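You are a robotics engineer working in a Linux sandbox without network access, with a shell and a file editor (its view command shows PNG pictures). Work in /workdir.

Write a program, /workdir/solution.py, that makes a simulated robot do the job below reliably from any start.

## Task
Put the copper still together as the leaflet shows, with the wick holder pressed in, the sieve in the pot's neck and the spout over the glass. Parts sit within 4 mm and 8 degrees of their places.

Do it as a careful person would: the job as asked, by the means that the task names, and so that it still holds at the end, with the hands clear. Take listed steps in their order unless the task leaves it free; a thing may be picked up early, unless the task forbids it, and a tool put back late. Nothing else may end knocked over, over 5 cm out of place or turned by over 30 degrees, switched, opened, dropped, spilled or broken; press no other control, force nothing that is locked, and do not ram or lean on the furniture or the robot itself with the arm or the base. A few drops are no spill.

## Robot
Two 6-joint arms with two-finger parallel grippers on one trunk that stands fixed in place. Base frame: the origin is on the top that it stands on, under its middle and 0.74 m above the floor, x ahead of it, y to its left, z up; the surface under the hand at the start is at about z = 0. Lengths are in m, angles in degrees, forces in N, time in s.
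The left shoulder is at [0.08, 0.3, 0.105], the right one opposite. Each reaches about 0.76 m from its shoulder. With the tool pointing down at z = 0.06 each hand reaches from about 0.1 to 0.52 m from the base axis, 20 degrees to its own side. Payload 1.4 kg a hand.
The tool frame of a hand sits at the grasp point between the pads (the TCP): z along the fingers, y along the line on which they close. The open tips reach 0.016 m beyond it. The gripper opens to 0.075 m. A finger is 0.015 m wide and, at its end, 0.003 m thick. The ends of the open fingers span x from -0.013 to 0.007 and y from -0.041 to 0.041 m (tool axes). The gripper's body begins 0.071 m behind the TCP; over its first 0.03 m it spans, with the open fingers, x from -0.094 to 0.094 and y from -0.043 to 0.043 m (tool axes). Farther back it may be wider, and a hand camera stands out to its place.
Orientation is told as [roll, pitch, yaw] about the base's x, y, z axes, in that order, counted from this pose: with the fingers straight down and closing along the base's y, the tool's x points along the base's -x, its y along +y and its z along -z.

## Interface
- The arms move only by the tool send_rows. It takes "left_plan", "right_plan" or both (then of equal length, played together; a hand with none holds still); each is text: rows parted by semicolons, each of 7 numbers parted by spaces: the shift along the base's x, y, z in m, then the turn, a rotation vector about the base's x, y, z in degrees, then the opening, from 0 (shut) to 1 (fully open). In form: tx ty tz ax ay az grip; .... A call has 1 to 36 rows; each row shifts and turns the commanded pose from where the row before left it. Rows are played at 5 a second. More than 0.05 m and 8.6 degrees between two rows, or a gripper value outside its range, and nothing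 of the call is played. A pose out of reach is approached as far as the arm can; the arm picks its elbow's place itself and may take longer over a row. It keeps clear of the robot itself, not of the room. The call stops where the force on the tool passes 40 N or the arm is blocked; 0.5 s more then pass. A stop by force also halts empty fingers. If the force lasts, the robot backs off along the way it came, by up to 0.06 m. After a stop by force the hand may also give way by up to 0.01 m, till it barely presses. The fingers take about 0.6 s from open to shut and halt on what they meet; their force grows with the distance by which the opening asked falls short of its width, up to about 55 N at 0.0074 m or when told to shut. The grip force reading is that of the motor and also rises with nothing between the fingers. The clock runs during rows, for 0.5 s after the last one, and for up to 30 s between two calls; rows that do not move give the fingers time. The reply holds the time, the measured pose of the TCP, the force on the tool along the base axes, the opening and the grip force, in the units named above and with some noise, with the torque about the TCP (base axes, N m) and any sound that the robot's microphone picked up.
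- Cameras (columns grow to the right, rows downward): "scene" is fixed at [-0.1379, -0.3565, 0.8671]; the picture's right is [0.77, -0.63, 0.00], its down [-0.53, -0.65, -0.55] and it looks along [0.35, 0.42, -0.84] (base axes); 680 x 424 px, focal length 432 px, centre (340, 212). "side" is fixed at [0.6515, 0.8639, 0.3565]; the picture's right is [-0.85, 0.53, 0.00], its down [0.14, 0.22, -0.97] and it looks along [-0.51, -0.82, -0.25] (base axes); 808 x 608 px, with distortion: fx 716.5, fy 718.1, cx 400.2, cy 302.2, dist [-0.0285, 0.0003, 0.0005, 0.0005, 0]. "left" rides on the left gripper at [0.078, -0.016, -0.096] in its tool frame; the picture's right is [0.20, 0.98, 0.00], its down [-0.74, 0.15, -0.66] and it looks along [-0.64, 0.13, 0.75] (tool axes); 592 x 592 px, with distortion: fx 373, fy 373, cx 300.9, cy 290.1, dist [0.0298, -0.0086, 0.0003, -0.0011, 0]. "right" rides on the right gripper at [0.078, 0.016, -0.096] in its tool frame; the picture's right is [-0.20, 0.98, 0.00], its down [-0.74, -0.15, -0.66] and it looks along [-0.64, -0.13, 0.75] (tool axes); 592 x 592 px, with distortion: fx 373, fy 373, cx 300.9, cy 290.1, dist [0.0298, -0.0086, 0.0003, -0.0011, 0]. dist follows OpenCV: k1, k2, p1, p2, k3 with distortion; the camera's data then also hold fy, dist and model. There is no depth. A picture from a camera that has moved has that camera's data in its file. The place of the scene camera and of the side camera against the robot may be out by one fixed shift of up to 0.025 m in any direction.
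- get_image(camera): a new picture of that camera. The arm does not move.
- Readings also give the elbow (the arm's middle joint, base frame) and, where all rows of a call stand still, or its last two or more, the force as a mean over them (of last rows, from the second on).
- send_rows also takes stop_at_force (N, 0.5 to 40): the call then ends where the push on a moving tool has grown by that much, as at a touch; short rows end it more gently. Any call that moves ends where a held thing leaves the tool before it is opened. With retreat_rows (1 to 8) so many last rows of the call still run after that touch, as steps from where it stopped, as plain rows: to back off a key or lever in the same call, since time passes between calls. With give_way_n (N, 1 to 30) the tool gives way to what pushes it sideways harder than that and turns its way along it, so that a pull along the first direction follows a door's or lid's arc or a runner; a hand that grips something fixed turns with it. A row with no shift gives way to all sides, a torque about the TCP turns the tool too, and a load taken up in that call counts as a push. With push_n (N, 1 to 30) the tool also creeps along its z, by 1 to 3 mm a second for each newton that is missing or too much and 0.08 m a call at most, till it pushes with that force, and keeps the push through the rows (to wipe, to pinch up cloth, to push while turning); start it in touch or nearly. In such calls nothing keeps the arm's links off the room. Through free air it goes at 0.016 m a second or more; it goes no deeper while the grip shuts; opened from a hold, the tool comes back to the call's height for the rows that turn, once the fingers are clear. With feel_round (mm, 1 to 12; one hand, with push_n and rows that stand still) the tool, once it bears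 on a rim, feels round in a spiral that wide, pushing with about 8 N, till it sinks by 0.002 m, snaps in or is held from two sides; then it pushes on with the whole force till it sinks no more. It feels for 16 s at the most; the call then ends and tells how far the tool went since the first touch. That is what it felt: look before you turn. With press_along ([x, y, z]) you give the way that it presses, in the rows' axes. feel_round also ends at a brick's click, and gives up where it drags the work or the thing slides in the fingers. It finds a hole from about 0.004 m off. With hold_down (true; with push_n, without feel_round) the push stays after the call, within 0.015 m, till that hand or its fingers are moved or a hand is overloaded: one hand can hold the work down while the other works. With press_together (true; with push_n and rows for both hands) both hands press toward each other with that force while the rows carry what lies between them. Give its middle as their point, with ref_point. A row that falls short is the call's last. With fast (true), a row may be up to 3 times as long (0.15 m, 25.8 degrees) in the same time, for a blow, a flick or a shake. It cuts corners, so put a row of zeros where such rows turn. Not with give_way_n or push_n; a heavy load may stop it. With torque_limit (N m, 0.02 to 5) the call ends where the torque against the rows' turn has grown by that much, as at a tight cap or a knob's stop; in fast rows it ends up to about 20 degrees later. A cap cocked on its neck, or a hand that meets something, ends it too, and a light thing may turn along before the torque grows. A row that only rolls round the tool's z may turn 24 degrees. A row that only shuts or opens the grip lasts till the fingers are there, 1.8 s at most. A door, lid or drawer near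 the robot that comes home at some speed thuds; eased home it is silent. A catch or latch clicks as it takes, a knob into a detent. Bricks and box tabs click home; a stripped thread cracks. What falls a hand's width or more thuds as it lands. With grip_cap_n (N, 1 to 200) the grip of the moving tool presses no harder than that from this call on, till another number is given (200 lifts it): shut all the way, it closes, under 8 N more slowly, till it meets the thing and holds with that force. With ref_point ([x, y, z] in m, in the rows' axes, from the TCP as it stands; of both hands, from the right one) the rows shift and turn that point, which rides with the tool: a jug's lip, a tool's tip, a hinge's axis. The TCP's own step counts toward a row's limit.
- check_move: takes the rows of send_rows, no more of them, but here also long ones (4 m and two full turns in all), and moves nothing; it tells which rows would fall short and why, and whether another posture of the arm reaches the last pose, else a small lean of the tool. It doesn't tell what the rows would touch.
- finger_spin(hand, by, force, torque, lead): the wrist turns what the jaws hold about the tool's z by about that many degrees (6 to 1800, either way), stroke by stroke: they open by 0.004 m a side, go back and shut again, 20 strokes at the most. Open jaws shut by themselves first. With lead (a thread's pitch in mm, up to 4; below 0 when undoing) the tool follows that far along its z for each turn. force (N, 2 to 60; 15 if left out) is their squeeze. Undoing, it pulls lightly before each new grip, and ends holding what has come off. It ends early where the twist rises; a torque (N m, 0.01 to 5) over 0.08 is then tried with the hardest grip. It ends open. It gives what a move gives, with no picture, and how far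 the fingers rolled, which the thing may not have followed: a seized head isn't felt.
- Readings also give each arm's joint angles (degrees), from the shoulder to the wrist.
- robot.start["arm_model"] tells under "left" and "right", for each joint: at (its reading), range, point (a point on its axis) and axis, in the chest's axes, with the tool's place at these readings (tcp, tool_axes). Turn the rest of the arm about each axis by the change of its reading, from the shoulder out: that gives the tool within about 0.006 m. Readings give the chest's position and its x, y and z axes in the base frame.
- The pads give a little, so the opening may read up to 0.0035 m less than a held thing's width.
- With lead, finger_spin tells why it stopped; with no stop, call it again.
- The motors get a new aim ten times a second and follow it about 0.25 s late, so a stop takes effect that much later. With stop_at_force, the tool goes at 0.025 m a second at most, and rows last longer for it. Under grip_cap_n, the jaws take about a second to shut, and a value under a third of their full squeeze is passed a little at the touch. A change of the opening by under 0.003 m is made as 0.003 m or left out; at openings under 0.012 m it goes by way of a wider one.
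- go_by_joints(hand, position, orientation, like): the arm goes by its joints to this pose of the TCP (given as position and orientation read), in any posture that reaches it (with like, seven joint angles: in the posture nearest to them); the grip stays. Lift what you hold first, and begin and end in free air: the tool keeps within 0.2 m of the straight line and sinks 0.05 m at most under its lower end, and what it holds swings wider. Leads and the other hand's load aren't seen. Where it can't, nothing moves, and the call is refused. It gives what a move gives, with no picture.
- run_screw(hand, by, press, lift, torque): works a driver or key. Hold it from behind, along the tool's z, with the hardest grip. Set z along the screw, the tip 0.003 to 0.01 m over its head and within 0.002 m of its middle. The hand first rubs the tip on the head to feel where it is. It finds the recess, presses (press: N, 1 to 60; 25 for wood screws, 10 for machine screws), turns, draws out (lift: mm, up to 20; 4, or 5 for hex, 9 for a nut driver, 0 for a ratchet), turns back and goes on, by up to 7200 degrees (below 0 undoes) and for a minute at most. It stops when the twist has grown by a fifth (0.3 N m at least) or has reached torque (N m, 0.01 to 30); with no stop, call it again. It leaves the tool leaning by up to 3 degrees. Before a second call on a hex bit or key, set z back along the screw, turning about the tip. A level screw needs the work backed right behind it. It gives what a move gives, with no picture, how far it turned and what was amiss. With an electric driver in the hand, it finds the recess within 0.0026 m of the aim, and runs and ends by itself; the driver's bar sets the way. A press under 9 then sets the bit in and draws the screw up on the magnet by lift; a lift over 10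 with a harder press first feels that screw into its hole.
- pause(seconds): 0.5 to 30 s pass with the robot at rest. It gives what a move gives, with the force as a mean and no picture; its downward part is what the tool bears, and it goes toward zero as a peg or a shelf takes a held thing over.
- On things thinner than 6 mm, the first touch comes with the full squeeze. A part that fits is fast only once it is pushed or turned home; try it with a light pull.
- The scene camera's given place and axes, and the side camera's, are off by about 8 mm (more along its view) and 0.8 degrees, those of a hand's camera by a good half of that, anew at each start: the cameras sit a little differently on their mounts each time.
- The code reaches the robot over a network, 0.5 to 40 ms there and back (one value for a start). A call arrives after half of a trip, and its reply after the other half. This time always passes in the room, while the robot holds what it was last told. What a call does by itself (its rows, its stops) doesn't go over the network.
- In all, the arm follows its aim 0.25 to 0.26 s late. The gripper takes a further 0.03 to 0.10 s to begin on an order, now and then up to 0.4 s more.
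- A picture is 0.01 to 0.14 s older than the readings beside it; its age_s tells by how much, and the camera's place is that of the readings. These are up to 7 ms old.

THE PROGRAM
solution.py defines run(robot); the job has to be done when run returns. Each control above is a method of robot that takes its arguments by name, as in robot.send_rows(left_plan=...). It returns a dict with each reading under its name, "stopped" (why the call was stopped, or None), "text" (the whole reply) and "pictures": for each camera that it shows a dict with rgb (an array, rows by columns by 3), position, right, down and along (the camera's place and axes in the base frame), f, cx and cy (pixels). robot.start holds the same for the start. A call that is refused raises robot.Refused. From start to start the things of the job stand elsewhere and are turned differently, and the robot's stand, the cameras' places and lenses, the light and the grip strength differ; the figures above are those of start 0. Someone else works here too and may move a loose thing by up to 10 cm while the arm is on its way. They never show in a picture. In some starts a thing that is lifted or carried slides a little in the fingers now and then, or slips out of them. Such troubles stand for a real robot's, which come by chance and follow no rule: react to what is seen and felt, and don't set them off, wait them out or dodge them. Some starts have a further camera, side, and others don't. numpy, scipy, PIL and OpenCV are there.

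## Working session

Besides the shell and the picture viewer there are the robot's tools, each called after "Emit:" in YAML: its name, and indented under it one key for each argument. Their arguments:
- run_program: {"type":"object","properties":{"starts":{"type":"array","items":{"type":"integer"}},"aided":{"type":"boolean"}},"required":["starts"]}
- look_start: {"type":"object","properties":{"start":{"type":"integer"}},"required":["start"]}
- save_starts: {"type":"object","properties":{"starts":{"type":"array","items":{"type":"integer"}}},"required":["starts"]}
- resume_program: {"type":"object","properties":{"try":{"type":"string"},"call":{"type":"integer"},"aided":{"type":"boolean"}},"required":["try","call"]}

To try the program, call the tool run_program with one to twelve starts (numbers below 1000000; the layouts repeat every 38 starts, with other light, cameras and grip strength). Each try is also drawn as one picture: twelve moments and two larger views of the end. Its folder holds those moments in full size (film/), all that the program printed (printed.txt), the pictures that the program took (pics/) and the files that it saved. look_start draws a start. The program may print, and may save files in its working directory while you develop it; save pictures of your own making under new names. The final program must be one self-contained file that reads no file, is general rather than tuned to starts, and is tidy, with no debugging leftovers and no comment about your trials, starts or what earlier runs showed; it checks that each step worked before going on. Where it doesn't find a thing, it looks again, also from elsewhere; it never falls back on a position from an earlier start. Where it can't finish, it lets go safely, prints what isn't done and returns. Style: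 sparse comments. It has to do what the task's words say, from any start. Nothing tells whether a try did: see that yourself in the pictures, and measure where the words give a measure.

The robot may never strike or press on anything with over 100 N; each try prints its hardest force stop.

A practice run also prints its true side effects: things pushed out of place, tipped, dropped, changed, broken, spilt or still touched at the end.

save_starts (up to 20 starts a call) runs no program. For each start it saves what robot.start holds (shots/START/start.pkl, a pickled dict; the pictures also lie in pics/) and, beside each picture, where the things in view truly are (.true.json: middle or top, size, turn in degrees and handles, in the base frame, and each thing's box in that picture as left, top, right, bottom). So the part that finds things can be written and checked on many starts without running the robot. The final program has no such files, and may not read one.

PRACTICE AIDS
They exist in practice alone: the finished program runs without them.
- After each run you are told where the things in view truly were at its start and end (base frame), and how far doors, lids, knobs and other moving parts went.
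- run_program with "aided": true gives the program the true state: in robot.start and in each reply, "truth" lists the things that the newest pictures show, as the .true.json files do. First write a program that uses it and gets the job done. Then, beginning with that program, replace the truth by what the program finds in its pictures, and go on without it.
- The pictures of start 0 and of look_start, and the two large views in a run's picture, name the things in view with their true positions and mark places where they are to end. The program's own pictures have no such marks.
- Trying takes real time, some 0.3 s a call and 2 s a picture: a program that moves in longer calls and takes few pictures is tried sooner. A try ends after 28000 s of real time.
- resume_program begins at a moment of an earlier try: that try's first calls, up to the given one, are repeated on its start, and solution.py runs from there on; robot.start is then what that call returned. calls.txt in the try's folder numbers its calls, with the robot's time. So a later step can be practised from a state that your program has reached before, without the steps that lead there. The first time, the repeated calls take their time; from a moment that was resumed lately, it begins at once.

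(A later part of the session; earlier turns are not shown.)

```bash
cd /workdir; cat src/g_sight.py
```

```text
from f_net import *


# ---------------------------------------------------------------- fitting the models to a picture

ROWS = 448
NUMBER = {name: k for k, name in enumerate(SHAPES)}
OWNED = (OWNER[:, None] == np.arange(len(SHAPES))).astype(np.float32)
TURNS = {'board': 36, 'trivet': 24, 'pail': 18, 'pipe': 24}
TILTS = {'burner': (0, 90, 137, 180), 'wick': (90, 0, 62, 137), 'trivet': (0, 68, 180), 'pot': (0, 80, 118, 180),
         'sieve': (0, 113), 'column': (0, 90, 180), 'dome': (0, 80, 116), 'glass': (0, 90, 180), 'pail': (0, 90, 180),
         'coil': (90,), 'pipe': (0, 90), 'thermometer': (0, 57, 90, 180)}
ROLLS = {'trivet': (-30,), 'pail': (60, 120, 180, 240, 300), 'pipe': (90, -90)}
SPOUT, STAND = LABELS.index('pail spout'), [LABELS.index('board rim'), LABELS.index('board stand')]
STANDING = np.array([0.02, 0.02, 0.1 * MM, 0.002, 0.002, 0.2])
LYING = np.array([0.02, 0.02, 2 * MM, 0.2, 0.2, 0.2])
ANYHOW = np.array([0.02, 0.02, 0.02, 0.3, 0.3, 0.3])
Outline = namedtuple('Outline', 'body points along channels')
Match = namedtuple('Match', 'score worst area shown spout', defaults=(0, 0, 0, 0, 0))
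Find = namedtuple('Find', 'match pose doubt')
Probes = namedtuple('Probes', 'chance rays shares openness depth')


def sample(im, p, *channel):
    """Bilinear values of a picture at the points p (column, row)."""
    x, y = np.clip(p[..., 0], 0, im.shape[1] - 1.001), np.clip(p[..., 1], 0, im.shape[0] - 1.001)
    i, j = y.astype(int), x.astype(int)
    u, v = x - j, y - i
    return ((im[(i, j, *channel)] * (1 - u) + im[(i, j + 1, *channel)] * u) * (1 - v)
            + (im[(i + 1, j, *channel)] * (1 - u) + im[(i + 1, j + 1, *channel)] * u) * v)


def edgels(rgb):
    """Sub-pixel edge points: place, normal and contrast."""
    im = cv2.GaussianBlur(np.sqrt(rgb.astype(np.float32) / 255), (0, 0), 0.9)
    im = im @ np.array([[0.4, 1.3, 0.6], [0.5, -1.3, 0.6], [0.2, 0, -1.2]], np.float32)
    gx, gy = cv2.Scharr(im, -1, 1, 0, scale=1 / 32), cv2.Scharr(im, -1, 0, 1, scale=1 / 32)
    xx, yy, xy = ((a * b) @ np.ones(3, np.float32) for a, b in ((gx, gx), (gy, gy), (gx, gy)))
    size = np.sqrt((xx + yy + np.hypot(xx - yy, 2 * xy)) / 2)
    size[:4], size[-4:], size[:, :4], size[:, -4:] = 0, 0, 0, 0
    floor = max(0.005, 2.2 * float(np.median(size[::3, ::3])))
    y, x = np.nonzero(size > floor)
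    angle = np.arctan2(2 * xy[y, x], xx[y, x] - yy[y, x]) / 2
    n, p, mid = np.c_[np.cos(angle), np.sin(angle)], np.c_[x, y].astype(np.float32), size[y, x]
    step = n / abs(n).max(1, keepdims=True)
    a, b = sample(size, p - step), sample(size, p + step)
    ok = (mid > a) & (mid >= b) & (np.minimum(a, b) > 0)
    a, b, mid = np.log(a[ok]), np.log(b[ok]), np.log(mid[ok])
    return p[ok] + step[ok] * (0.5 * (a - b) / (a + b - 2 * mid - 1e-9))[:, None], n[ok], np.exp(mid) / floor


def doubled(n):
    return np.c_[n[:, 0] ** 2 - n[:, 1] ** 2, 2 * n[:, 0] * n[:, 1]]


def twists(frames):
    """Motions (shift at the origin, turn) per unit of each error, from frames at no error and at 1e-6 of each."""
    step = offset(frames[:1], frames[1:]) / 1e-6
    return np.c_[step[:, :3] + np.cross(frames[0, :3, 3], step[:, 3:]), step[:, 3:]].T


def attitudes(name, tilts):
    return [spin(1, angle * DEG) @ spin(2, roll * DEG) for angle in tilts
            for roll in (ROLLS.get(name, (0,)) if angle % 180 else (0,))]


def bulk(name):
    """The middle and the radius of what the thing is recognised by."""
    return (np.array([0.13, 0, 0.055]), 0.05) if name == 'board' else (SHAPES[name].centre, SHAPES[name].radius)


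def lowest(name, T):
    balls = SHAPES[name].balls
    return (apply(T, balls[:, :3])[..., 2] - balls[:, 3]).min(-1)


class Sight:
    """A picture from a hand camera, and the means to bring the world into line with it."""

    def __init__(self, world, arm, shot, seated=()):
        self.world, self.arm, self.rng = world, arm, np.random.default_rng(0)
        self.focal, self.middle = shot['f'], np.array([shot['cx'], shot['cy']])
        K = np.array([[shot['f'], 0, shot['cx']], [0, shot.get('fy', shot['f']), shot['cy']], [0, 0, 1]])
        ideal = np.array([[shot['f'], 0, shot['cx']], [0, shot['f'], shot['cy']], [0, 0, 1]])
        self.size = np.array([shot['rgb'].shape[1], ROWS])
        maps = cv2.initUndistortRectifyMap(K, np.array(shot.get('dist', [0.0] * 5)), None, ideal, self.size, cv2.CV_32F)
        self.rgb = cv2.remap(shot['rgb'], *maps, cv2.INTER_LINEAR, borderMode=cv2.BORDER_REPLICATE)
        self.aim()
        chance = segment(self.rgb, layers()) * self.expected(seated)[..., OWNER]
        chance /= chance.sum(-1, keepdims=True)
        self.labels = chance.argmax(-1)
        self.chance = np.dstack([chance, chance @ OWNED, 0 * chance[..., 0]])
        self.edges = edgels(self.rgb)

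    def expected(self, seated):
        """How likely each thing is at each of the net's pixels: a well known part hardly shows up elsewhere."""
        world, odds = self.world, np.ones((len(SHAPES) + 1, *self.size[::-1] // 2), np.float32)
        for name in PARTS:
            if world.proof.get(name, 0) > 0.55 and not world.holder(name):
                odds[NUMBER[name]] = 0.01 if name in seated else 0.15
                if self.in_view(name):
                    pixels = self.project(apply(world.where(name), SHAPES[name].balls[:, :3]))
                    hull = cv2.convexHull((pixels / 2).astype(np.int32))
                    cv2.fillConvexPoly(odds[NUMBER[name]], hull, 1)
                    cv2.polylines(odds[NUMBER[name]], [hull], True, 1, int(min(20 + 3 * self.doubt(name), 200)))
        return odds.transpose(1, 2, 0)

    def aim(self):
        self.tool = self.arm.tool()
        self.camera = self.tool @ self.arm.lens()
        self.eye = self.camera[:3, 3]

    def rays(self, pixels):
        return unit(np.c_[(pixels - self.middle) / self.focal, np.ones(len(pixels))]) @ self.camera[:3, :3].T

    def project(self, points):
        v = (points - self.eye) @ self.camera[:3, :3]
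        return v[:, :2] / np.maximum(v[:, 2:], 0.01) * self.focal + self.middle

    def inside(self, pixels):
        return ((pixels > 4) & (pixels < self.size - 5)).all(1)

    def frame(self, body):
        return self.world.where(body) if body in SHAPES else fingers(self.tool, self.arm.gap)[body]

    def outlines(self, bodies):
        """The visible edge points of things (by name) and fingers (0, 1), and the net's channels on either side."""
        parts = []
        for k, body in enumerate(bodies):
            T = self.frame(body)
            eye = apply(inv(T), self.eye)
            for solid in SHAPES.get(body, FINGER).solids[:None if body in SHAPES else 2]:
                spacing = max(norm(solid.centre - eye) - 0.7 * solid.radius, 0.08) * 3 / self.focal
                points, along, out = solid.edges(eye, spacing)
                parts.append(np.c_[apply(T, points), along @ T[:3, :3].T, out @ T[:3, :3].T, np.full(len(points), k)])
        if not parts:
            return []
        parts = np.concatenate(parts)
        parts = parts[self.inside(self.project(parts[:, :3])) & (parts[:, 2] > -MM)]
        to = parts[:, :3] + 0.06 * MM * parts[:, 6:9] - self.eye
        parts = parts[(self.world.cast(self.eye, unit(to))[0] > norm(to) - 0.2 * MM)
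                      & ~self.world.behind_robot(self.arm, self.eye, unit(to), norm(to))]
        pixels, normals = self.place(parts[:, :3], parts[:, 3:6])
        sides = self.world.cast(self.eye, self.rays(np.r_[pixels - 1.2 * normals, pixels + 1.2 * normals]))[1].reshape(2, -1).T
        found = []
        for k, body in enumerate(bodies):
            mine, back = parts[:, 9] == k, inv(self.frame(body))
            if body in SHAPES:
                own, whole = OWNER[sides[mine]] == NUMBER[body], len(LABELS) + NUMBER[body]
            else:
                own, whole = sides[mine] == 1, 1
            channels = np.where(own.all(1, keepdims=True), sides[mine], np.where(own, whole, -1))
            if mine.sum() > 5:
                found.append(Outline(body, apply(back, parts[mine, :3]), parts[mine, 3:6] @ back[:3, :3].T, channels))
        return found

    def place(self, points, along):
        pixels = self.project(points)
        return pixels, unit(self.project(points + 1e-5 * along) - pixels)[:, ::-1] * [-1, 1]

    def to_labels(self, pixels, normals, channels, reach):
        """How far along each normal the net's labels change as the model's do, and how clearly."""
        steps = np.arange(-8, 9) * reach / 6
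        p = (pixels[:, None] + steps[:, None] * normals[:, None] - 0.5) / 2
        f = sample(self.chance, p, channels[:, :1]) - sample(self.chance, p, channels[:, 1:])
        fall, at = np.maximum(f[:, :-1] - f[:, 1:], 0), (steps[1:] + steps[:-1]) / 2
        smooth = fall[:, :-2] + 1.5 * fall[:, 1:-1] + fall[:, 2:]
        peak = 1 + (smooth * np.exp(-(at[1:-1] / reach) ** 2)).argmax(1)
        fall *= abs(np.arange(16) - peak[:, None]) <= max(1, 16 / reach)
        height = fall.sum(1)
        return fall @ at / (height + 1e-9), np.minimum(height, 1) ** 2

    def to_edges(self, pixels, normals, sigma):
        """The same for the edges in the picture, each of which goes to its nearest model point."""
        p, n, contrast = self.edges
        scale = 2 * (sigma + 1)
        far, to = cKDTree(np.c_[pixels, scale * doubled(normals)]).query(
            np.c_[p, scale * doubled(n)], distance_upper_bound=2.5 * sigma + 2)
        ok = np.isfinite(far)
        to = to[ok]
        miss = dot(p[ok] - pixels[to], normals[to])
        weight = np.minimum(contrast[ok] / 4, 1) * np.exp(-0.5 * (miss / sigma) ** 2 - (1 - dot(n[ok], normals[to]) ** 2) / 0.05)
        total = np.bincount(to, weight, len(pixels))
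        return np.bincount(to, weight * miss, len(pixels)) / (total + 1e-9), np.minimum(total / 3, 1)

    def motions(self, bodies):
        """For each body, how it moves against the camera with each number of the world's state."""
        world, found, tools = self.world, {}, {}
        for arm in {self.arm, *filter(None, map(world.holder, bodies))}:
            errors = arm.error + 1e-6 * np.eye(25, 24, -1)
            frames, tools[arm] = arm.tool(error=errors), np.zeros((6, len(world.cov)))
            tools[arm][:, world.slots[arm.hand]] = twists(frames)
            if arm is self.arm:
                camera = np.zeros((6, len(world.cov)))
                camera[:, world.slots[arm.hand]] = twists(frames @ arm.lens(errors))
        for body in bodies:
            arm = world.holder(body) if body in SHAPES else self.arm
            found[body] = (tools[arm] if arm else 0) - camera
            if body in SHAPES:
                frames = nudge(world.poses[body], 1e-6 * np.eye(7, 6, -1))
                found[body][:, world.slots[body]] = twists(arm.tool() @ frames if arm else frames)
        return found

    def rates(self, points, normals):
        """How far each point's image moves along its normal with each component of a motion."""
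        v = (points - self.eye) @ self.camera[:3, :3]
        g = self.focal / v[:, 2:] * np.c_[normals, -dot(normals, v[:, :2]) / v[:, 2]] @ self.camera[:3, :3].T
        return np.c_[g, np.cross(points, g)]

    def doubt(self, name):
        """The standard deviation of the thing's place in the picture, in pixels."""
        rows = self.rates(np.tile(self.world.centre(name), (2, 1)), np.eye(2)) @ self.motions([name])[name]
        return np.sqrt(np.trace(rows @ self.world.cov @ rows.T))

    def misfit(self, middle):
        """The covariance of the false motion that faults of a model make up, chiefly along the line of sight."""
        shifts = np.c_[np.r_[MISFIT[1] * np.eye(3), [MISFIT[2] * (middle - self.eye)]], np.zeros((4, 3))]
        modes = np.r_[shifts, MISFIT[3] * np.c_[np.cross(middle, np.eye(3)), np.eye(3)]]
        return modes.T @ modes

    def fit(self, bodies, rounds, cov, before=None):
        """Moves the world's state to suit the picture. A round is a reach for the labels and a sigma for the edges."""
        world = self.world
        before, x = before or (world.state(), np.zeros(len(cov)))
        motions, H = self.motions(bodies), 0 * cov
        for reach, sigma in rounds:
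            outlines = self.outlines(bodies)
            for _ in range(3 if outlines else 0):
                frames = [self.frame(o.body) for o in outlines]
                points = np.concatenate([apply(T, o.points) for T, o in zip(frames, outlines)])
                pixels, normals = self.place(points, np.concatenate([o.along @ T[:3, :3].T for T, o in zip(frames, outlines)]))
                channels = np.concatenate([o.channels for o in outlines])
                weight, pull = np.zeros((2, len(points)))
                some = channels[:, 0] != channels[:, 1]
                miss, clear = self.to_labels(pixels[some], normals[some], channels[some], reach)
                weight[some] = clear / (1 + (miss / (0.6 * reach - 1.3)) ** 2) ** 2 * min(0.1, 0.5 / reach) * LABEL_TRUST
                pull[some] = weight[some] * miss
                if sigma:
                    miss, clear = self.to_edges(pixels, normals, sigma)
                    weight, pull = weight + 0.18 * clear / sigma ** 2, pull + 0.18 * clear / sigma ** 2 * miss
                near = 1 / (1 + (MISFIT[0] * self.focal / norm(points - self.eye)) ** 2)
                rates, H, g, first = self.rates(points, normals), 0 * cov, 0 * x, 0
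                for o in outlines:
                    rows = slice(first, first := first + len(o.points))
                    share = {0: 0.3, 1: 0.3, 'leaflet': 0.3, 'board': 2}.get(o.body, 1) / (1 + len(o.points) / 300) * near[rows]
                    h = rates[rows].T * share * weight[rows] @ rates[rows]
                    cap = motions[o.body].T @ np.linalg.inv(np.eye(6) + h @ self.misfit(points[rows].mean(0)) * (sigma > 0))
                    H, g = H + cap @ h @ motions[o.body], g + cap @ (share * pull[rows] @ rates[rows])
                x = np.linalg.solve(np.eye(len(x)) + cov @ H, cov @ (g + H @ x))
                world.restore(before, x)
                self.aim()
        return (before, x), H

    # ------------------------------------------------------------ how well a pose suits the picture

    def probes(self, name, low, high):
        """Some of the net's pixels in a window, and how far each is open to the thing."""
        pad = 0.2 * (high - low).max() + 6
        (left, top), (right, bottom) = np.clip([low - pad, high + pad], 0, self.size - 1).astype(int) // 2
        labels = self.labels[top:bottom + 1, left:right + 1]
        strata = np.where(OWNER[labels] == NUMBER[name], labels, 0)
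        cells, shares = [], []
        for stratum in np.unique(strata):
            every = np.argwhere(strata == stratum)
            cells.append(every[self.rng.permutation(len(every))[:120 if stratum else 450]] + [top, left])
            shares.append(np.full(len(cells[-1]), 4 * len(every) / len(cells[-1])))
        cells, shares = np.concatenate(cells), np.concatenate(shares)
        rays, chance = self.rays(2 * cells[:, ::-1] + 0.5), self.chance[cells[:, 0], cells[:, 1]]
        depth = self.world.cast(self.eye, rays, [name])[0]
        unknown = [len(LABELS) + NUMBER[other] for other in SHAPES if other not in self.world.poses and other != name]
        hidden = np.maximum(chance[:, [1, *unknown]].sum(1), self.world.behind_robot(self.arm, self.eye, rays, np.minimum(depth, 0.6)))
        openness = 1 - 0.9 * hidden * (1 - chance[:, len(LABELS) + NUMBER[name]])
        return Probes(chance, rays, shares * openness, openness, depth)

    def match(self, name, T, probes):
        """The overlap of the thing at T with the net's labels, and the way from its middle to theirs."""
        chance, rays, shares, openness, depth = probes
        t, kind = SHAPES[name].cast(T, self.eye, rays)
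        kinds = np.flatnonzero(OWNER == NUMBER[name])
        drawn = (kind[:, None] == kinds) & (t < depth + 2 * MM)[:, None]
        drawn, seen = np.c_[drawn, drawn.any(1)], chance[:, [*kinds, len(LABELS) + NUMBER[name]]]
        both, either = shares @ (drawn * seen), shares @ np.maximum(drawn, seen) + 1e-6
        weights = np.sqrt(either) * np.r_[np.ones(len(kinds)), len(kinds)]
        middles = [unit((shares * mask[:, -1]) @ rays) for mask in (drawn, seen)]
        score, area = weights @ (both / either) / weights.sum(), shares @ drawn[:, -1]
        shown, spout = area / (shares / openness @ np.isfinite(t) + 1), (both * both / either)[:-1] @ (kinds == SPOUT)
        return Match(score, ((both + 25) / (either + 25)).min(), area, shown, spout), middles

    def extent(self, name, T):
        balls = SHAPES[name].balls[:, :3]
        pixels = self.project(apply(T, balls))
        return pixels.min(0), pixels.max(0), self.inside(pixels).mean()

    def check(self, name):
        T = self.world.where(name)
        low, high, inside = self.extent(name, T)
        if (high < 0).any() or (low > self.size).any() or (apply(T, SHAPES[name].centre) - self.eye) @ self.camera[:3, 2] < 0.02:
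            return Match(worst=1)
        match = self.match(name, T, self.probes(name, low, high))[0]
        return match._replace(shown=match.shown * inside)

    def level(self, rays, height):
        return self.eye + rays * np.minimum((height - self.eye[2]) / np.minimum(rays[..., 2:], -1e-3), 2)

    def blob(self, name):
        """The pixels of the largest patch that the net takes for the thing, or for the board's stand."""
        mask = (self.chance[..., STAND if name == 'board' else [len(LABELS) + NUMBER[name]]].sum(-1) > 0.5).astype(np.uint8)
        if name not in self.world.last_seen:
            spots = self.level(self.rays(2.0 * np.c_[columns, rows]), bulk(name)[0][2])
            mask[rows, columns] = self.world.on_table(spots, 0.3 if name in FIXTURES else 0.1)
        if mask.sum() < 14:
            return None
        patches = cv2.connectedComponents(cv2.dilate(mask, np.ones((3 + int(mask.sum() ** 0.5 / 2),) * 2, np.uint8)))[1] * mask
        pixels = 2 * np.argwhere(patches == 1 + np.bincount(patches.ravel())[1:].argmax())[:, ::-1] + 0.5
        return pixels if len(pixels) >= 14 else None

    def guesses(self, name, tilts, floor, pixels, probes):
        """Poses under the patch, best first: at rest on a floor of that height, or else as far off as its size tells."""
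        sight, found = self.rays(pixels.mean(0)[None])[0], []
        area = probes.shares @ probes.chance[:, len(LABELS) + NUMBER[name]]
        for R in attitudes(name, tilts):
            count = TURNS.get(name, 1) if abs(R[2, 2]) > 0.999 else 16
            yaws = np.arange(count) * 2 * np.pi / count / (3 if name == 'trivet' and count > 16 else 1)
            for yaw in heading(self.world.where('board')) + np.array([-0.15, 0, 0.15]) if name == 'leaflet' else yaws:
                T = spin(2, yaw) @ R
                T = shift(UP * ((floor or 0) - lowest(name, T))) @ T
                centre = apply(T, bulk(name)[0])
                T = shift((self.level(sight, centre[2]) - centre) * [1, 1, 0]) @ T
                for _ in range({'board': 0, 'leaflet': 5}.get(name, 2)):
                    match, (drawn, seen) = self.match(name, T, probes)
                    if match.area > 0 and floor is None:
                        T = shift(norm(apply(T, bulk(name)[0]) - self.eye) * (seen * np.sqrt(match.area / area) - drawn)) @ T
                    elif match.area > 0:
                        T = shift((self.level(seen, centre[2]) - self.level(drawn, centre[2])) * [1, 1, 0]) @ T
                found.append((self.match(name, T, probes)[0].score, T))
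        found = [T for _, T in sorted(found, key=lambda pair: -pair[0]) if norm(T[:3, 3] - self.eye) < 0.8]
        if name == 'coil':
            return [T @ spin(2, turn) for T in found[:2] for turn in np.arange(3) * 2 * np.pi / 3]
        return found[:3]

    def polish(self, name, T, doubt, probes, modes=None):
        """Fits the thing alone, from T on. It may move by its doubt, or else in the given ways."""
        world, before, cov = self.world, self.world.state(), 0 * self.world.cov
        world.poses[name], cov[world.block(name)] = T, np.diag(doubt ** 2) if modes is None else modes.T @ modes
        low, high, _ = self.extent(name, world.where(name))
        self.fit([name], [(np.clip((high - low).max() / 6, 6, 30), 0), (6, 0)], cov)
        found = Find(self.match(name, world.where(name), probes)[0], world.poses[name], doubt)
        world.restore(before)
        return found

    def locate(self, name, pixels):
        """The pose that suits the patch best. Unlikely ones have to suit it clearly better."""
        window = (0 * self.size, self.size) if name in FIXTURES else (pixels.min(0), pixels.max(0))
        probes, best, tilts = self.probes(name, *window), Find(Match(), None, None), TILTS.get(name, (0,))
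        if name == 'pipe':
            ways = [((0,), 10.5 * MM, 0), ((90,), 0, 0.03)]
        else:
            ways = [(tilts, 0, 0)] if name in ('wick', 'thermometer') else [(tilts[:1], 0, 0), (tilts[1:], 0, 0.03)]
        if name in self.world.last_seen and name in PARTS:
            ways.append(({*tilts, 0, 30, 60, 150}, None, 0.04))
        for some, floor, margin in ways:
            if best.match.score > 0.88 - margin:
                break
            found = [self.polish(name, T, ANYHOW if floor is None else rest_doubt(name, T), probes)
                     for T in self.guesses(name, some, floor, pixels, probes)]
            for find in sorted(found, key=lambda find: -find.match.score):
                if find.match.score > best.match.score + margin and lowest(name, find.pose) > -8 * MM:
                    best = find
                    break
        return best

    def regain(self, name, old):
        """Seeks the load anew between the fingers, in which it may have swung or slid. Returns a better pose, or None."""
        world, down, starts = self.world, -self.tool[2, :3] * [1, 0, 1], [self.world.poses[name]]
        probes = self.probes(name, *(self.extent(name, world.where(name))[:2] if old.score > 0.5 else (0 * self.size, self.size)))
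        if old.score <= 0.5:
            starts = [shift(slid * down + PADS) @ spin(1, swung * DEG) @ shift(-PADS) @ starts[0]
                      for swung in range(-90, 91, 15) for slid in (0, 8 * MM, 16 * MM)]
            starts.sort(key=lambda T: -self.match(name, self.tool @ T, probes)[0].score)
        best = max((self.polish(name, T, None, probes, wobble(T, self.tool, 2 if old.score > 0.5 else 5)) for T in starts[:4]),
                   key=lambda find: find.match.score)
        now = self.match(name, world.where(name), probes)[0].score
        return best.pose if best.match.score > max(now + 0.02 + 0.1 * (1 - now), 0.55) else None

    # ------------------------------------------------------------ taking the picture in

    def in_view(self, name):
        T, shape = self.world.where(name), SHAPES[name]
        v = apply(inv(self.camera) @ T, shape.centre)
        return norm(v) - shape.radius < 0.65 and v[2] > 0.8 * abs(v[:2]).max() - 1.5 * shape.radius

    def rough(self, names, before):
        """Brings the middles of the things onto those of their patches."""
        world, (state, x) = self.world, before
        doubts = {name: self.doubt(name) for name in names}
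        names = [name for name in names if doubts[name] > 3 and name != 'leaflet']
        for _ in range(2 if names else 0):
            motions, H, g = self.motions(names), 0 * world.cov, 0 * x
            for name in names:
                T, gate = world.where(name), min(3 * doubts[name], 70)
                low, high, shown = self.extent(name, T)
                if shown < 0.5:
                    continue
                probes = self.probes(name, low - gate, high + gate)
                match, middles = self.match(name, T, probes)
                drawn, seen = self.project(self.eye + np.array(middles))
                area = probes.shares @ probes.chance[:, len(LABELS) + NUMBER[name]]
                if match.area > 60 and 0.45 < area / match.area < 2.2 and norm(seen - drawn) < gate + 8:
                    rows = self.rates(np.tile(world.centre(name), (2, 1)), np.eye(2)) @ motions[name]
                    weight = 1 / (2 + np.sqrt(area) * (0.05 + 0.3 * abs(np.log(area / match.area)))) ** 2
                    H, g = H + weight * rows.T @ rows, g + weight * (seen - drawn) @ rows
            x = np.linalg.solve(np.eye(len(x)) + world.cov @ H, world.cov @ (g + H @ x))
            world.restore(state, x)
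            self.aim()
        return (state, x), max([doubts[name] for name in names], default=0)

    def better(self, name, old):
        """A pose that suits the picture clearly better than the known one, or None."""
        world, pixels, (centre, radius) = self.world, self.blob(name), bulk(name)
        if pixels is None or (old.score > 0.2 and len(pixels) < 70) or (name == 'leaflet' and 'board' not in world.poses):
            return None
        spot = self.level(self.rays(pixels.mean(0)[None])[0], centre[2])
        if 0.25 < np.sqrt(4 * len(pixels)) * norm(spot - self.eye) / self.focal / radius < 2.4:
            world.clues[name] = spot
        elif name not in world.last_seen or len(pixels) < 70:
            return None
        if name in PARTS and not self.inside(np.r_[pixels - 1, pixels + 1]).all() and old.score > 0.2:
            return None
        match, T, _ = found = self.locate(name, pixels)
        if match.score < max(0.6, old.score + 0.06) or match.shown < 0.35 or not self.framed(name, T):
            return None
        if name in world.poses and proof(match) < world.proof[name]:
            if proof(match) < 0.5 or (old.shown < 0.5 and norm(apply(T, SHAPES[name].centre) - world.centre(name)) > 0.14):
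                return None
        return found

    def framed(self, name, T):
        """Whether the picture holds enough of the thing to tell its pose."""
        if name == 'leaflet':
            corners = SHAPES[name].solids[0].corners
            corners = apply(T, corners[corners[:, 2] == 0] + 0.02 * UP)
            return (self.inside(self.project(corners)) & unhidden(self.world, self.arm, self.eye, corners, [name])).any()
        return self.extent(name, T)[2] > 0.7

    def absorb(self, search=SHAPES):
        """Updates the world from the picture, seeking these things anew if need be. Returns how each thing matches."""
        world = self.world
        world.loosen(self.arm.hand, ARM_DOUBT * np.repeat([0.01, 0.25], [18, 6]))
        names = [name for name in world.poses if self.in_view(name)]
        hand, before = [] if self.arm.load else [0, 1], (world.state(), np.zeros(len(world.cov)))
        if world.cov.diagonal()[world.slots[self.arm.hand][6]] > (2 * MM) ** 2:
            before, _ = self.fit(hand, [(40, 0), (20, 0), (8, 0)], world.cov, before)
        before, doubt = self.rough(names, before)
        before, _ = self.fit(names + hand, [(30, 0), (16, 0), (7, 0)][-1 - (doubt > 5) - (doubt > 15):], world.cov, before)
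        matches, rounds = {name: self.check(name) for name in names}, [(6, 2), (4, 1.2)]
        for name in search:
            old, slot = matches.get(name, Match()), world.slots[name]
            if name == self.arm.load and old.score < 0.9 and (T := self.regain(name, old)) is not None:
                before[1][slot] = step = offset(before[0][1][name], T)
                world.shake(name, np.r_[[2 * step], wobble(T, self.tool, apart(T, before[0][1][name]) / (5 * MM))])
                world.poses[name] = T
            elif not world.holder(name) and (old.score < 0.75 or old.worst < 0.35) and (found := self.better(name, old)):
                world.put(name, found.pose, found.doubt * [10, 10, 1, 1, 1, 1])
                world.spout_seen &= name != 'pail'
                before[0][1][name], before[1][slot], rounds = found.pose, 0, [(14, 0), (7, 0), *rounds[-2:]]
                if name == 'board':
                    before, _ = self.fit([name, *hand], [(40, 0), (25, 0)], world.cov, before)
            else:
                continue
            matches[name] = self.check(name)
        names = [name for name, match in matches.items() if match.score > 0.45]
        _, H = self.fit(names + hand, rounds, world.cov, before)
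        cov = np.linalg.solve(np.eye(len(H)) + world.cov @ H, world.cov)
        world.cov = (cov + cov.T) / 2
        for name in names:
            matches[name] = self.check(name)
            world.proof[name] = max(world.proof[name], proof(matches[name]))
            world.spout_seen |= matches[name].spout > 25
            world.loosen(name, [0.08 * MM, 0.08 * MM, 0, 0, 0, 0.0003])
        return matches


def proof(match):
    return match.score * min(1, np.sqrt(match.area / 600), match.shown / 0.7)


def rest_doubt(name, T):
    if name == 'leaflet':
        return np.array([0.03, 0.03, 2 * MM, 0.01, 0.01, 0.2])
    if name == 'pipe' and T[2, 2] > 0.9:
        return np.array([0.02, 0.02, 0.5 * MM, 0.015, 0.015, 0.2])
    return STANDING if abs(T[2, 2]) > 0.999 else LYING


LABEL_TRUST = 1.0
MISFIT = [0.2 * MM, 0.15 * MM, 0.015, 0.1 * DEG]
```

```bash
cd /workdir; cat src/h_plan.py
```

```text
from g_sight import *


# ---------------------------------------------------------------- where the parts belong

# What each part sits on, where on it, and how far it is let down into it (mm).
SEATS = {
    'burner': ('board', (0, 0, 20), 7),
    'wick': ('burner', (0, 0, 20.8), 9.2),
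    'trivet': ('board', (0, 0, 20), 12),
    'pot': ('trivet', (0, 0, 60.2), 7.7),
    'sieve': ('pot', (0, 0, 71), 18.7),
    'column': ('pot', (0, 0, 78.3), 11.6),
    'dome': ('column', (0, 0, 45), 11.8),
    'glass': ('board', (196, 0, 20), 5),
    'pail': ('board', (130, 0, 70), 14),
    'coil': ('pail', (0, 0, 2.5), 30.5),
    'pipe': ('dome', (0, 0, -19.2), 12),
    'thermometer': ('pipe', (0, 0, 116.5), 16.2),
}
FOLDS = {'trivet': 3, 'pail': 1, 'pipe': 1}
NECK, CUP = 74 * MM * UP, 122 * MM * UP


def seat(world, name):
    base, at, _ = SEATS[name]
    p = apply(world.where(base), np.array(at) * MM)
    if name != 'pipe':
        return shift(p) @ spin(2, heading(world.where('board')))
    neck, cup = apply(world.where('dome'), NECK), apply(world.where('coil'), CUP)
    way = unit((cup - neck) * [1, 1, 0])
    spare = (cup - neck) @ way - 130 * MM
    return shift(np.r_[neck[:2], p[2]] + 0.3 * spare * way) @ spin(2, np.arctan2(way[1], way[0]))


def headroom(name):
    """How far above its seat the part is clear of everything."""
    return (87.2 if name == 'coil' else SEATS[name][2]) * MM


def turned_like(name, T, model):
    """T turned about its axis to the model's heading, as far as the part's symmetry allows."""
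    angle = heading(inv(T) @ model)
    pitch = 2 * np.pi / FOLDS[name] if name in FOLDS else 1e-6
    return T @ spin(2, pitch * np.round(angle / pitch))


def unrolled(name, T):
    if name in FOLDS:
        return T
    return pose((spin(2, np.arctan2(T[1, 2], T[0, 2])) @ spin(1, tilt(T)))[:3, :3], T[:3, 3])


# ---------------------------------------------------------------- grips

Zone = namedtuple('Zone', 'width spots cost frame wall turns', defaults=(0, np.eye(4), 0, (0,)))
Grips = namedtuple('Grips', 'frames widths depths costs grace')
BACK, LIFT = 45 * MM, 25 * MM


def on_arc(index):
    path = SHAPES['pipe'].solids[2].path
    way = path[index + 1] - path[index - 1]
    return shift(path[index]) @ spin(1, np.arctan2(way[0], way[2]))


def askew(name):
    """Zones in which the jaws take a small turned part by two opposite corners."""
    rz = SHAPES[name].solids[0].rz
    rz = np.r_[rz, rz * [-1, 1]]
    for angle in DEG * np.arange(15, 91, 15):
        along = rz @ [np.cos(angle), np.sin(angle)]
        a, b = rz[along > along.max() - 1e-6].mean(0), rz[along < along.min() + 1e-6].mean(0)
        if np.ptp(along) > 0.88 * norm(a - b):
            yield Zone(np.ptp(along) / MM, [(0, 11.5)], 3, shift([0, *(a + b) / 2]) @ spin(0, angle))


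# The jaws close across the z axis of a zone's frame, or across a wall round it.
# A spot is a height along that axis and how far beyond the TCP it is held (mm).
ZONES = {
    'burner': [Zone(47.8, [(14, 8), (15, 11), (17, 11), (10, 3)])],
    'wick': [Zone(22, [(15, 11), (18, 11), (17, 8)]), *askew('wick')],
    'trivet': [Zone(10.2, [(63, 3)], wall=42.8, turns=range(0, 120, 15)),
               Zone(7.2, [(35, 6)], 3, shift([0, 0.043, 0]), turns=range(0, 360, 30)),
               *(Zone(9.8, [(0, 4)], 3, spin(2, a * DEG) @ shift([0.0428, 0, 0.063]) @ spin(0, np.pi / 2), turns=(0, 180))
                 for a in (0, 30, 60))],
    'pot': [Zone(48, [(81, 0), (83, 6), (80, 10)])],
    'sieve': [Zone(12.2, [(29, 4), (30, 9), (32, 11)]), Zone(39.6, [(1.2, 10)], 3)],
    'column': [Zone(47.8, [(42, 0), (44, 7), (30, 0)])],
    'dome': [Zone(19, [(67, 4), (68, 9)]), Zone(58.8, [(29, 2)], 2)],
    'glass': [Zone(39.8, [(27, 0), (29, 6), (20, 3)])],
    'pail': [Zone(3.9, [(83, 7)], wall=35.5, turns=range(0, 360, 15)), Zone(71, [(62, 5)], 1, turns=range(0, 360, 15))],
    'coil': [Zone(18, [(102.5, 8), (105, 10), (108, 4)]), Zone(50.6, [(62, -3), (62, 6)], 2), Zone(10, [(22, 8)], 4)],
    'pipe': [*(Zone(9.6, [(0, depth)], cost, on_arc(k), turns=range(0, 360, 30))
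               for k, cost in ((12, 0.5), (17, 0), (22, 0.2)) for depth in (2, 12.5)),
             Zone(12.2, [(122, 4)], 1.5, turns=range(0, 360, 30))],
    'thermometer': [Zone(29.8, [(24.7, 3), (24.7, 8), (23, 11.5), (21, 12)]), *askew('thermometer')],
}
PAD = np.array([(x, 0, z) for z in np.arange(15.5, -35, -4)
                for x in np.linspace(0.71 * z - 16, 6.5, int(7 - z / 5))]) * MM


@cache
def grips(name):
    """The tool's poses in the part's frame at which the hand fits round it."""
    shape, arm, found = SHAPES[name], Arm('left'), []
    rolls = spin(2, np.arange(6) * np.pi / 3 if name == 'coil' else np.zeros(1))

    def distance(frames, points):
        points = apply(frames, points)
        return np.min([shape.distance(apply(T, points.reshape(-1, 3))) for T in rolls], 0).reshape(points.shape[:2])

    for zone in ZONES[name]:
        leans = np.arange(-180, 180, 15 if name == 'pipe' or zone.cost > 2 else 7.5)
        height, depth, side, turn, lean = np.array([(*spot, side, turn, lean) for spot in zone.spots for turn in zone.turns
                                                    for side in {zone.wall, -zone.wall} for lean in leans]).T
        frames = (zone.frame @ spin(2, turn * DEG) @ shift(np.c_[0 * side, side, height] * MM) @ spin(1, lean * DEG)
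                  @ pose(DOWN) @ shift(np.c_[4 * (side != 0), 0 * side, -depth] * MM))
        width = zone.width * MM
        gap = min(width + (22 if zone.wall else 16) * MM, FULL)
        balls, pads = arm.hand_balls(gap), PAD + [0, width / 2 + (3.5 if zone.wall else 0.8) * MM, 0]
        ok, least = np.ones(len(frames), bool), np.where(balls[:, 3] < 11 * MM, min(4 * MM, (gap - width) / 3), 8 * MM)
        for back in (0, 0.012, 0.025):
            ok[ok] = (distance(frames[ok] @ shift(-back * UP), balls[:, :3]) - balls[:, 3] > least).all(1)
        ok[ok] = distance(frames[ok], np.r_[pads, pads * [1, -1, 1]]).min(1) > 0
        v = apply(inv(frames @ arm.lens()), [[0, 0, 0]])[:, 0]
        unseen = np.clip(abs(v[:, 1] / np.maximum(v[:, 2], MM) + 0.2) - 0.4, 0, 0.6)
        cost = zone.cost + 0.5 * (depth / 11) ** 2 + unseen + (lean / (30 if zone.wall else 150)) ** 2
        found.append([frames[ok], np.full(ok.sum(), width), depth[ok] * MM, cost[ok], np.zeros(ok.sum())])
    return Grips(*map(np.concatenate, zip(*found)))


# ---------------------------------------------------------------- plans

Move = namedtuple('Move', 'name arm width gap depth take leave lay_by')
Care = namedtuple('Care', 'play clearance room')
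EASY, TIGHT = Care(14 * MM, 4 * MM, 3 * DEG), Care(8 * MM, 2 * MM, 2 * DEG)
LAYS = {name: [spin(1, angle * DEG) for angle in {'wick': (0, 90), 'coil': (90,), 'thermometer': (57, 90, 100)}.get(name, (0,))]
        for name in PARTS}
LAYS['pipe'] = [spin(0, np.pi / 2), spin(0, -np.pi / 2)]
UNDERSIDE = np.r_[LINK_BALLS[3], CAMERA_BALLS, FINGER_BALLS[[0, 1, -6]]]


def opening(width, care):
    return min(max(width, 10 * MM) + care.play, FULL)


def stations(arm, tools, lift):
    """The postures at the part, drawn back from it, and raised."""
    return arm.solve(np.array([tools, tools @ shift(-BACK * UP), shift(lift * UP) @ tools]))


class Place:
    """A pose of a part, and what it costs each arm to hold it there with each grip and turn."""

    def __init__(self, world, name, T, lift, choice, care, without=()):
        self.world, self.lift, self.choice, self.care, self.without = world, lift, choice, care, [name, *without]
        count = FOLDS.get(name, 24 if abs(T[2, 2]) > 0.99 else 48)
        self.turned, self.centre = T @ spin(2, np.arange(count) * 2 * np.pi / count), apply(T, SHAPES[name].centre)
        self.cost, self.checked = np.full((2, len(choice.frames), count), np.inf, np.float32), [False, False]
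        rows = np.einsum('tj,gjk->gtk', self.turned[:, 2], choice.frames)
        low = rows[..., :3] @ UNDERSIDE[:, :3].T + rows[..., 3:] - UNDERSIDE[:, 3]
        low[..., -3:] -= abs(rows[..., 1:2]) * choice.widths[:, None, None] / 2
        grip, turn = np.nonzero(low.min(-1) > -3 * MM * choice.grace[:, None])
        tools = self.turned[turn] @ choice.frames[grip]
        for k, arm in enumerate(world.arms.values()):
            reach = norm(tools[:, :2, 3] - foot(arm.hand)[:2])
            near = np.flatnonzero(reach < 0.76)
            near = near[room(arm.solve(tools[near])) > 0]
            spare = room(stations(arm, tools[near], lift)).min(0)
            cost = 2 * np.maximum(1 - spare / (15 * DEG), 0) ** 2 + (reach[near] / 0.5) ** 2
            self.cost[k, grip[near], turn[near]] = np.where(spare > care.room * (1 - choice.grace[grip[near]]), cost, np.inf)
        self.best = self.cost.min(2)
        points = apply(shift(LIFT / 2 * UP) @ T, SHAPES[name].balls[:, :3])
        if (world.gaps(points, SHAPES[name].balls[:, 3], [*self.without, *FIXTURES, *earlier(name)]) < -MM).any():
            self.best, self.checked = self.best + np.inf, [True, True]

    def check(self, k):
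        """Adds the cost of coming close to other things."""
        arm = list(self.world.arms.values())[k]
        for width in np.unique(self.choice.widths):
            grip, turn = np.nonzero(np.isfinite(self.cost[k]) & (self.choice.widths == width)[:, None])
            at, back, raised = stations(arm, self.turned[turn] @ self.choice.frames[grip], self.lift)
            spare, least = np.full(len(at), FAR), self.care.clearance - 6 * MM * self.choice.grace[grip]
            for q in (at, back, (at + back) / 2, raised):
                for some in np.array_split(np.flatnonzero(spare > least), len(at) // 300 + 1):
                    if len(some):
                        spare[some] = np.minimum(spare[some], self.world.clearance(
                            arm, q[some], opening(width, self.care), self.without, alone=True, tips=2.5))
            self.cost[k, grip, turn] += np.where(spare > least, 3 * np.maximum(1 - spare / 0.022, 0) ** 2, np.inf)
        self.best, self.checked[k] = self.cost.min(2), True

    def tool(self, k, grip):
        return self.turned[self.cost[k, grip].argmin()] @ self.choice.frames[grip]


def earlier(name):
    return PARTS[:PARTS.index(name)]


def lay_bys(world, name, count, avoid):
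    """Poses on free parts of the table, clear of some points, in which the part can be put down."""
    grid = apply(world.where('board'), np.mgrid[-0.48:0.6:0.015, -0.27:0.33:0.015, 0.005:0.006].reshape(3, -1).T)
    taken = np.min([world.gaps(grid + z * UP, 0, [name], table=False) for z in (0, 0.025, 0.055)], 0) < 8 * MM
    taken |= ~world.on_table(grid, -0.03)
    cells, shape = grid[~taken, :2], SHAPES[name]
    reach = np.sort([norm(cells - foot(hand)[:2]) for hand in SIDE], 0)
    free = np.min([cKDTree(grid[taken, :2]).query(cells)[0], reach[0] - 0.11, norm(cells) - 0.08], 0)
    worth = 10 * np.minimum(free, 0.11) - 4 * abs(reach[0] - 0.35) - 3 * np.maximum(reach[1] - 0.45, 0)
    size = max(norm(apply(R, shape.balls[:, :3] - shape.centre)[:, :2]).max() for R in LAYS[name])
    worth[(free < size + 0.01) | (reach[0] < 0.17)] = -np.inf
    for point in avoid:
        worth[norm(cells - point[:2]) < size + 0.13] = -np.inf
    found = []
    for _ in range(count):
        if worth.max() == -np.inf:
            break
        cell = cells[worth.argmax()]
        worth[norm(cells - cell) < 0.28 / np.sqrt(count)] = -np.inf
        for R in LAYS[name]:
            for yaw in np.arange(0, 360 / FOLDS.get(name, 1), 30 if name in FOLDS or abs(R[2, 2]) < 0.999 else 360):
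                T = spin(2, yaw * DEG) @ R
                found.append(shift([*cell - apply(T, shape.centre)[:2], -lowest(name, T)]) @ T)
    return found


def cheapest(places, goals, in_hand, price):
    """The cheapest moves to one of the first places, each as (from, arm, grip, to), and their cost."""
    costs, legs, source, best = np.array([place.best for place in places]), [], None, ([], np.inf)
    for _ in range(4):
        down = (in_hand + costs).reshape(len(places), -1)
        legs.append((down.argmin(1), source))
        if down[:goals].min() < best[1]:
            moves, to = [], down[:goals].min(1).argmin()
            for how, origin in legs[::-1]:
                k, grip = divmod(how[to], costs.shape[2])
                moves.insert(0, (None if origin is None else origin[k, grip], k, grip, to))
                to = moves[0][0]
            best = moves, down[:goals].min()
        up = down.min(1)[:, None, None] + costs + price
        up[:goals] = np.inf
        source, in_hand = up.argmin(0), up.min(0)
    return best


def plan(world, name, care, shunned=(), without=(), avoid=()):
    """The first move on the part's way to its seat, or else to a place clear of the points to avoid, and the whole cost."""
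    arms, holder, choice = list(world.arms.values()), world.holder(name), grips(name)
    price, start, found = choice.costs + 4, None, (None, np.inf)
    for tried in shunned:
        price = price + 4 * (norm(offset(choice.frames, tried)[:, 3:]) < 20 * DEG)
    if holder:
        choice = Grips(*(np.r_[a, [b]] for a, b in zip(choice, (inv(world.poses[name]), holder.gap + MM, 0, 0, 1))))
        price = np.r_[price, np.inf]
    else:
        start = Place(world, name, unrolled(name, world.where(name)), LIFT, choice, care, without)
        for k in (0, 1):
            start.checked[k] or start.check(k)
        if start.best.min() == np.inf:
            return found
    in_hand = np.full((2, len(price)), np.inf) if holder else start.best + price
    if holder:
        in_hand[arms.index(holder), -1] = 6
    places = [] if len(avoid) else [Place(world, name, seat(world, name), headroom(name) + 0.015, choice, care, without)]
    for count, enough in ((0, 12), (6, 19), (24, np.inf)):
        places += [Place(world, name, T, LIFT, choice, care, without) for T in lay_bys(world, name, count, avoid)]
        while places:
            moves, cost = cheapest(places, len(places) if len(avoid) else 1, in_hand, price)
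            open_points = [(places[j], k) for i, k, _, to in moves for j in (i, to) if j is not None and not places[j].checked[k]]
            if moves and not open_points:
                _, k, grip, to = moves[0]
                found = Move(name, arms[k], choice.widths[grip], opening(choice.widths[grip], care), choice.depths[grip],
                             start and start.tool(k, grip), places[to].tool(k, grip), to > 0 or len(avoid) > 0), cost
            if not open_points:
                break
            open_points[0][0].check(open_points[0][1])
        if found[1] < enough:
            break
    return found


def next_move(world, name, shunned, stow):
    """The next move for the sake of this part: with it, or with another that is in the way. To stow is to put a load down."""
    loads = [arm.load for arm in world.arms.values() if arm.load]
    points = world.where('board')[None, :3, 3] if name in loads else np.array([world.centre(name), seat(world, name)[:3, 3]])

    def attempt(part, without=(), aside=False):
        for care in (EASY, TIGHT):
            if move := plan(world, part, care, shunned[part], without, points if aside or part != name else ())[0]:
                return move

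    for aside in (stow, not stow) if loads else (stow,):
        if move := attempt(loads[0] if loads else name, aside=aside):
            return move
    loose = [part for part in PARTS[PARTS.index(name) + 1:] if part in world.poses and not loads]
    nearness = {part: norm(apply(world.where(part), SHAPES[part].balls[:, :3])[:, None, :2] - points[:, :2]).min() for part in loose}
    loose = [part for part in sorted(loose, key=nearness.get) if nearness[part] < 0.16]
    for count in range(1, len(loose) + 1):
        if attempt(name, loose[:count]):
            for part in loose[count - 1::-1]:
                if move := attempt(part):
                    return move
    raise Trouble(f'no way to bring the {name} to its place')


COLLAR, PROUD, STRADDLE, PUSH = 20.8 * MM, 12 * MM, 10 * MM, 32


def plan_press(world, name):
    """The arm, and the tool's pose from the top of the part, for a push with the fingertips."""
    yaw, lean = DEG * np.mgrid[0:360:15, -40:31:10].reshape(2, -1)
    frames = spin(2, yaw) @ spin(1, lean) @ pose(DOWN) @ shift(np.c_[5 * np.sign(lean), 0 * lean, 0 * lean - 15.5] * MM)
    tools, options = shift(apply(world.where(name), [0, 0, COLLAR])) @ frames, []
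    for arm in world.arms.values():
        q = arm.solve(shift(np.array([-0.05, 0, BACK])[:, None, None] * UP) @ tools)
        spare = np.min([world.clearance(arm, some, STRADDLE, [name], alone=True) for some in q[1:]], 0)
        cost = (lean / 0.5) ** 2 + norm(tools[:, :2, 3] - foot(arm.hand)[:2]) - np.minimum(room(q).min(0), 0.2) * 5
        cost[(room(q).min(0) < 2 * DEG) | (spare < 4 * MM)] = np.inf
        options.append((cost.min(), arm, frames[cost.argmin()]))
    cost, arm, frame = min(options, key=lambda option: option[0])
    if cost == np.inf:
        raise Trouble(f'no way to press the {name}')
    return arm, frame
```

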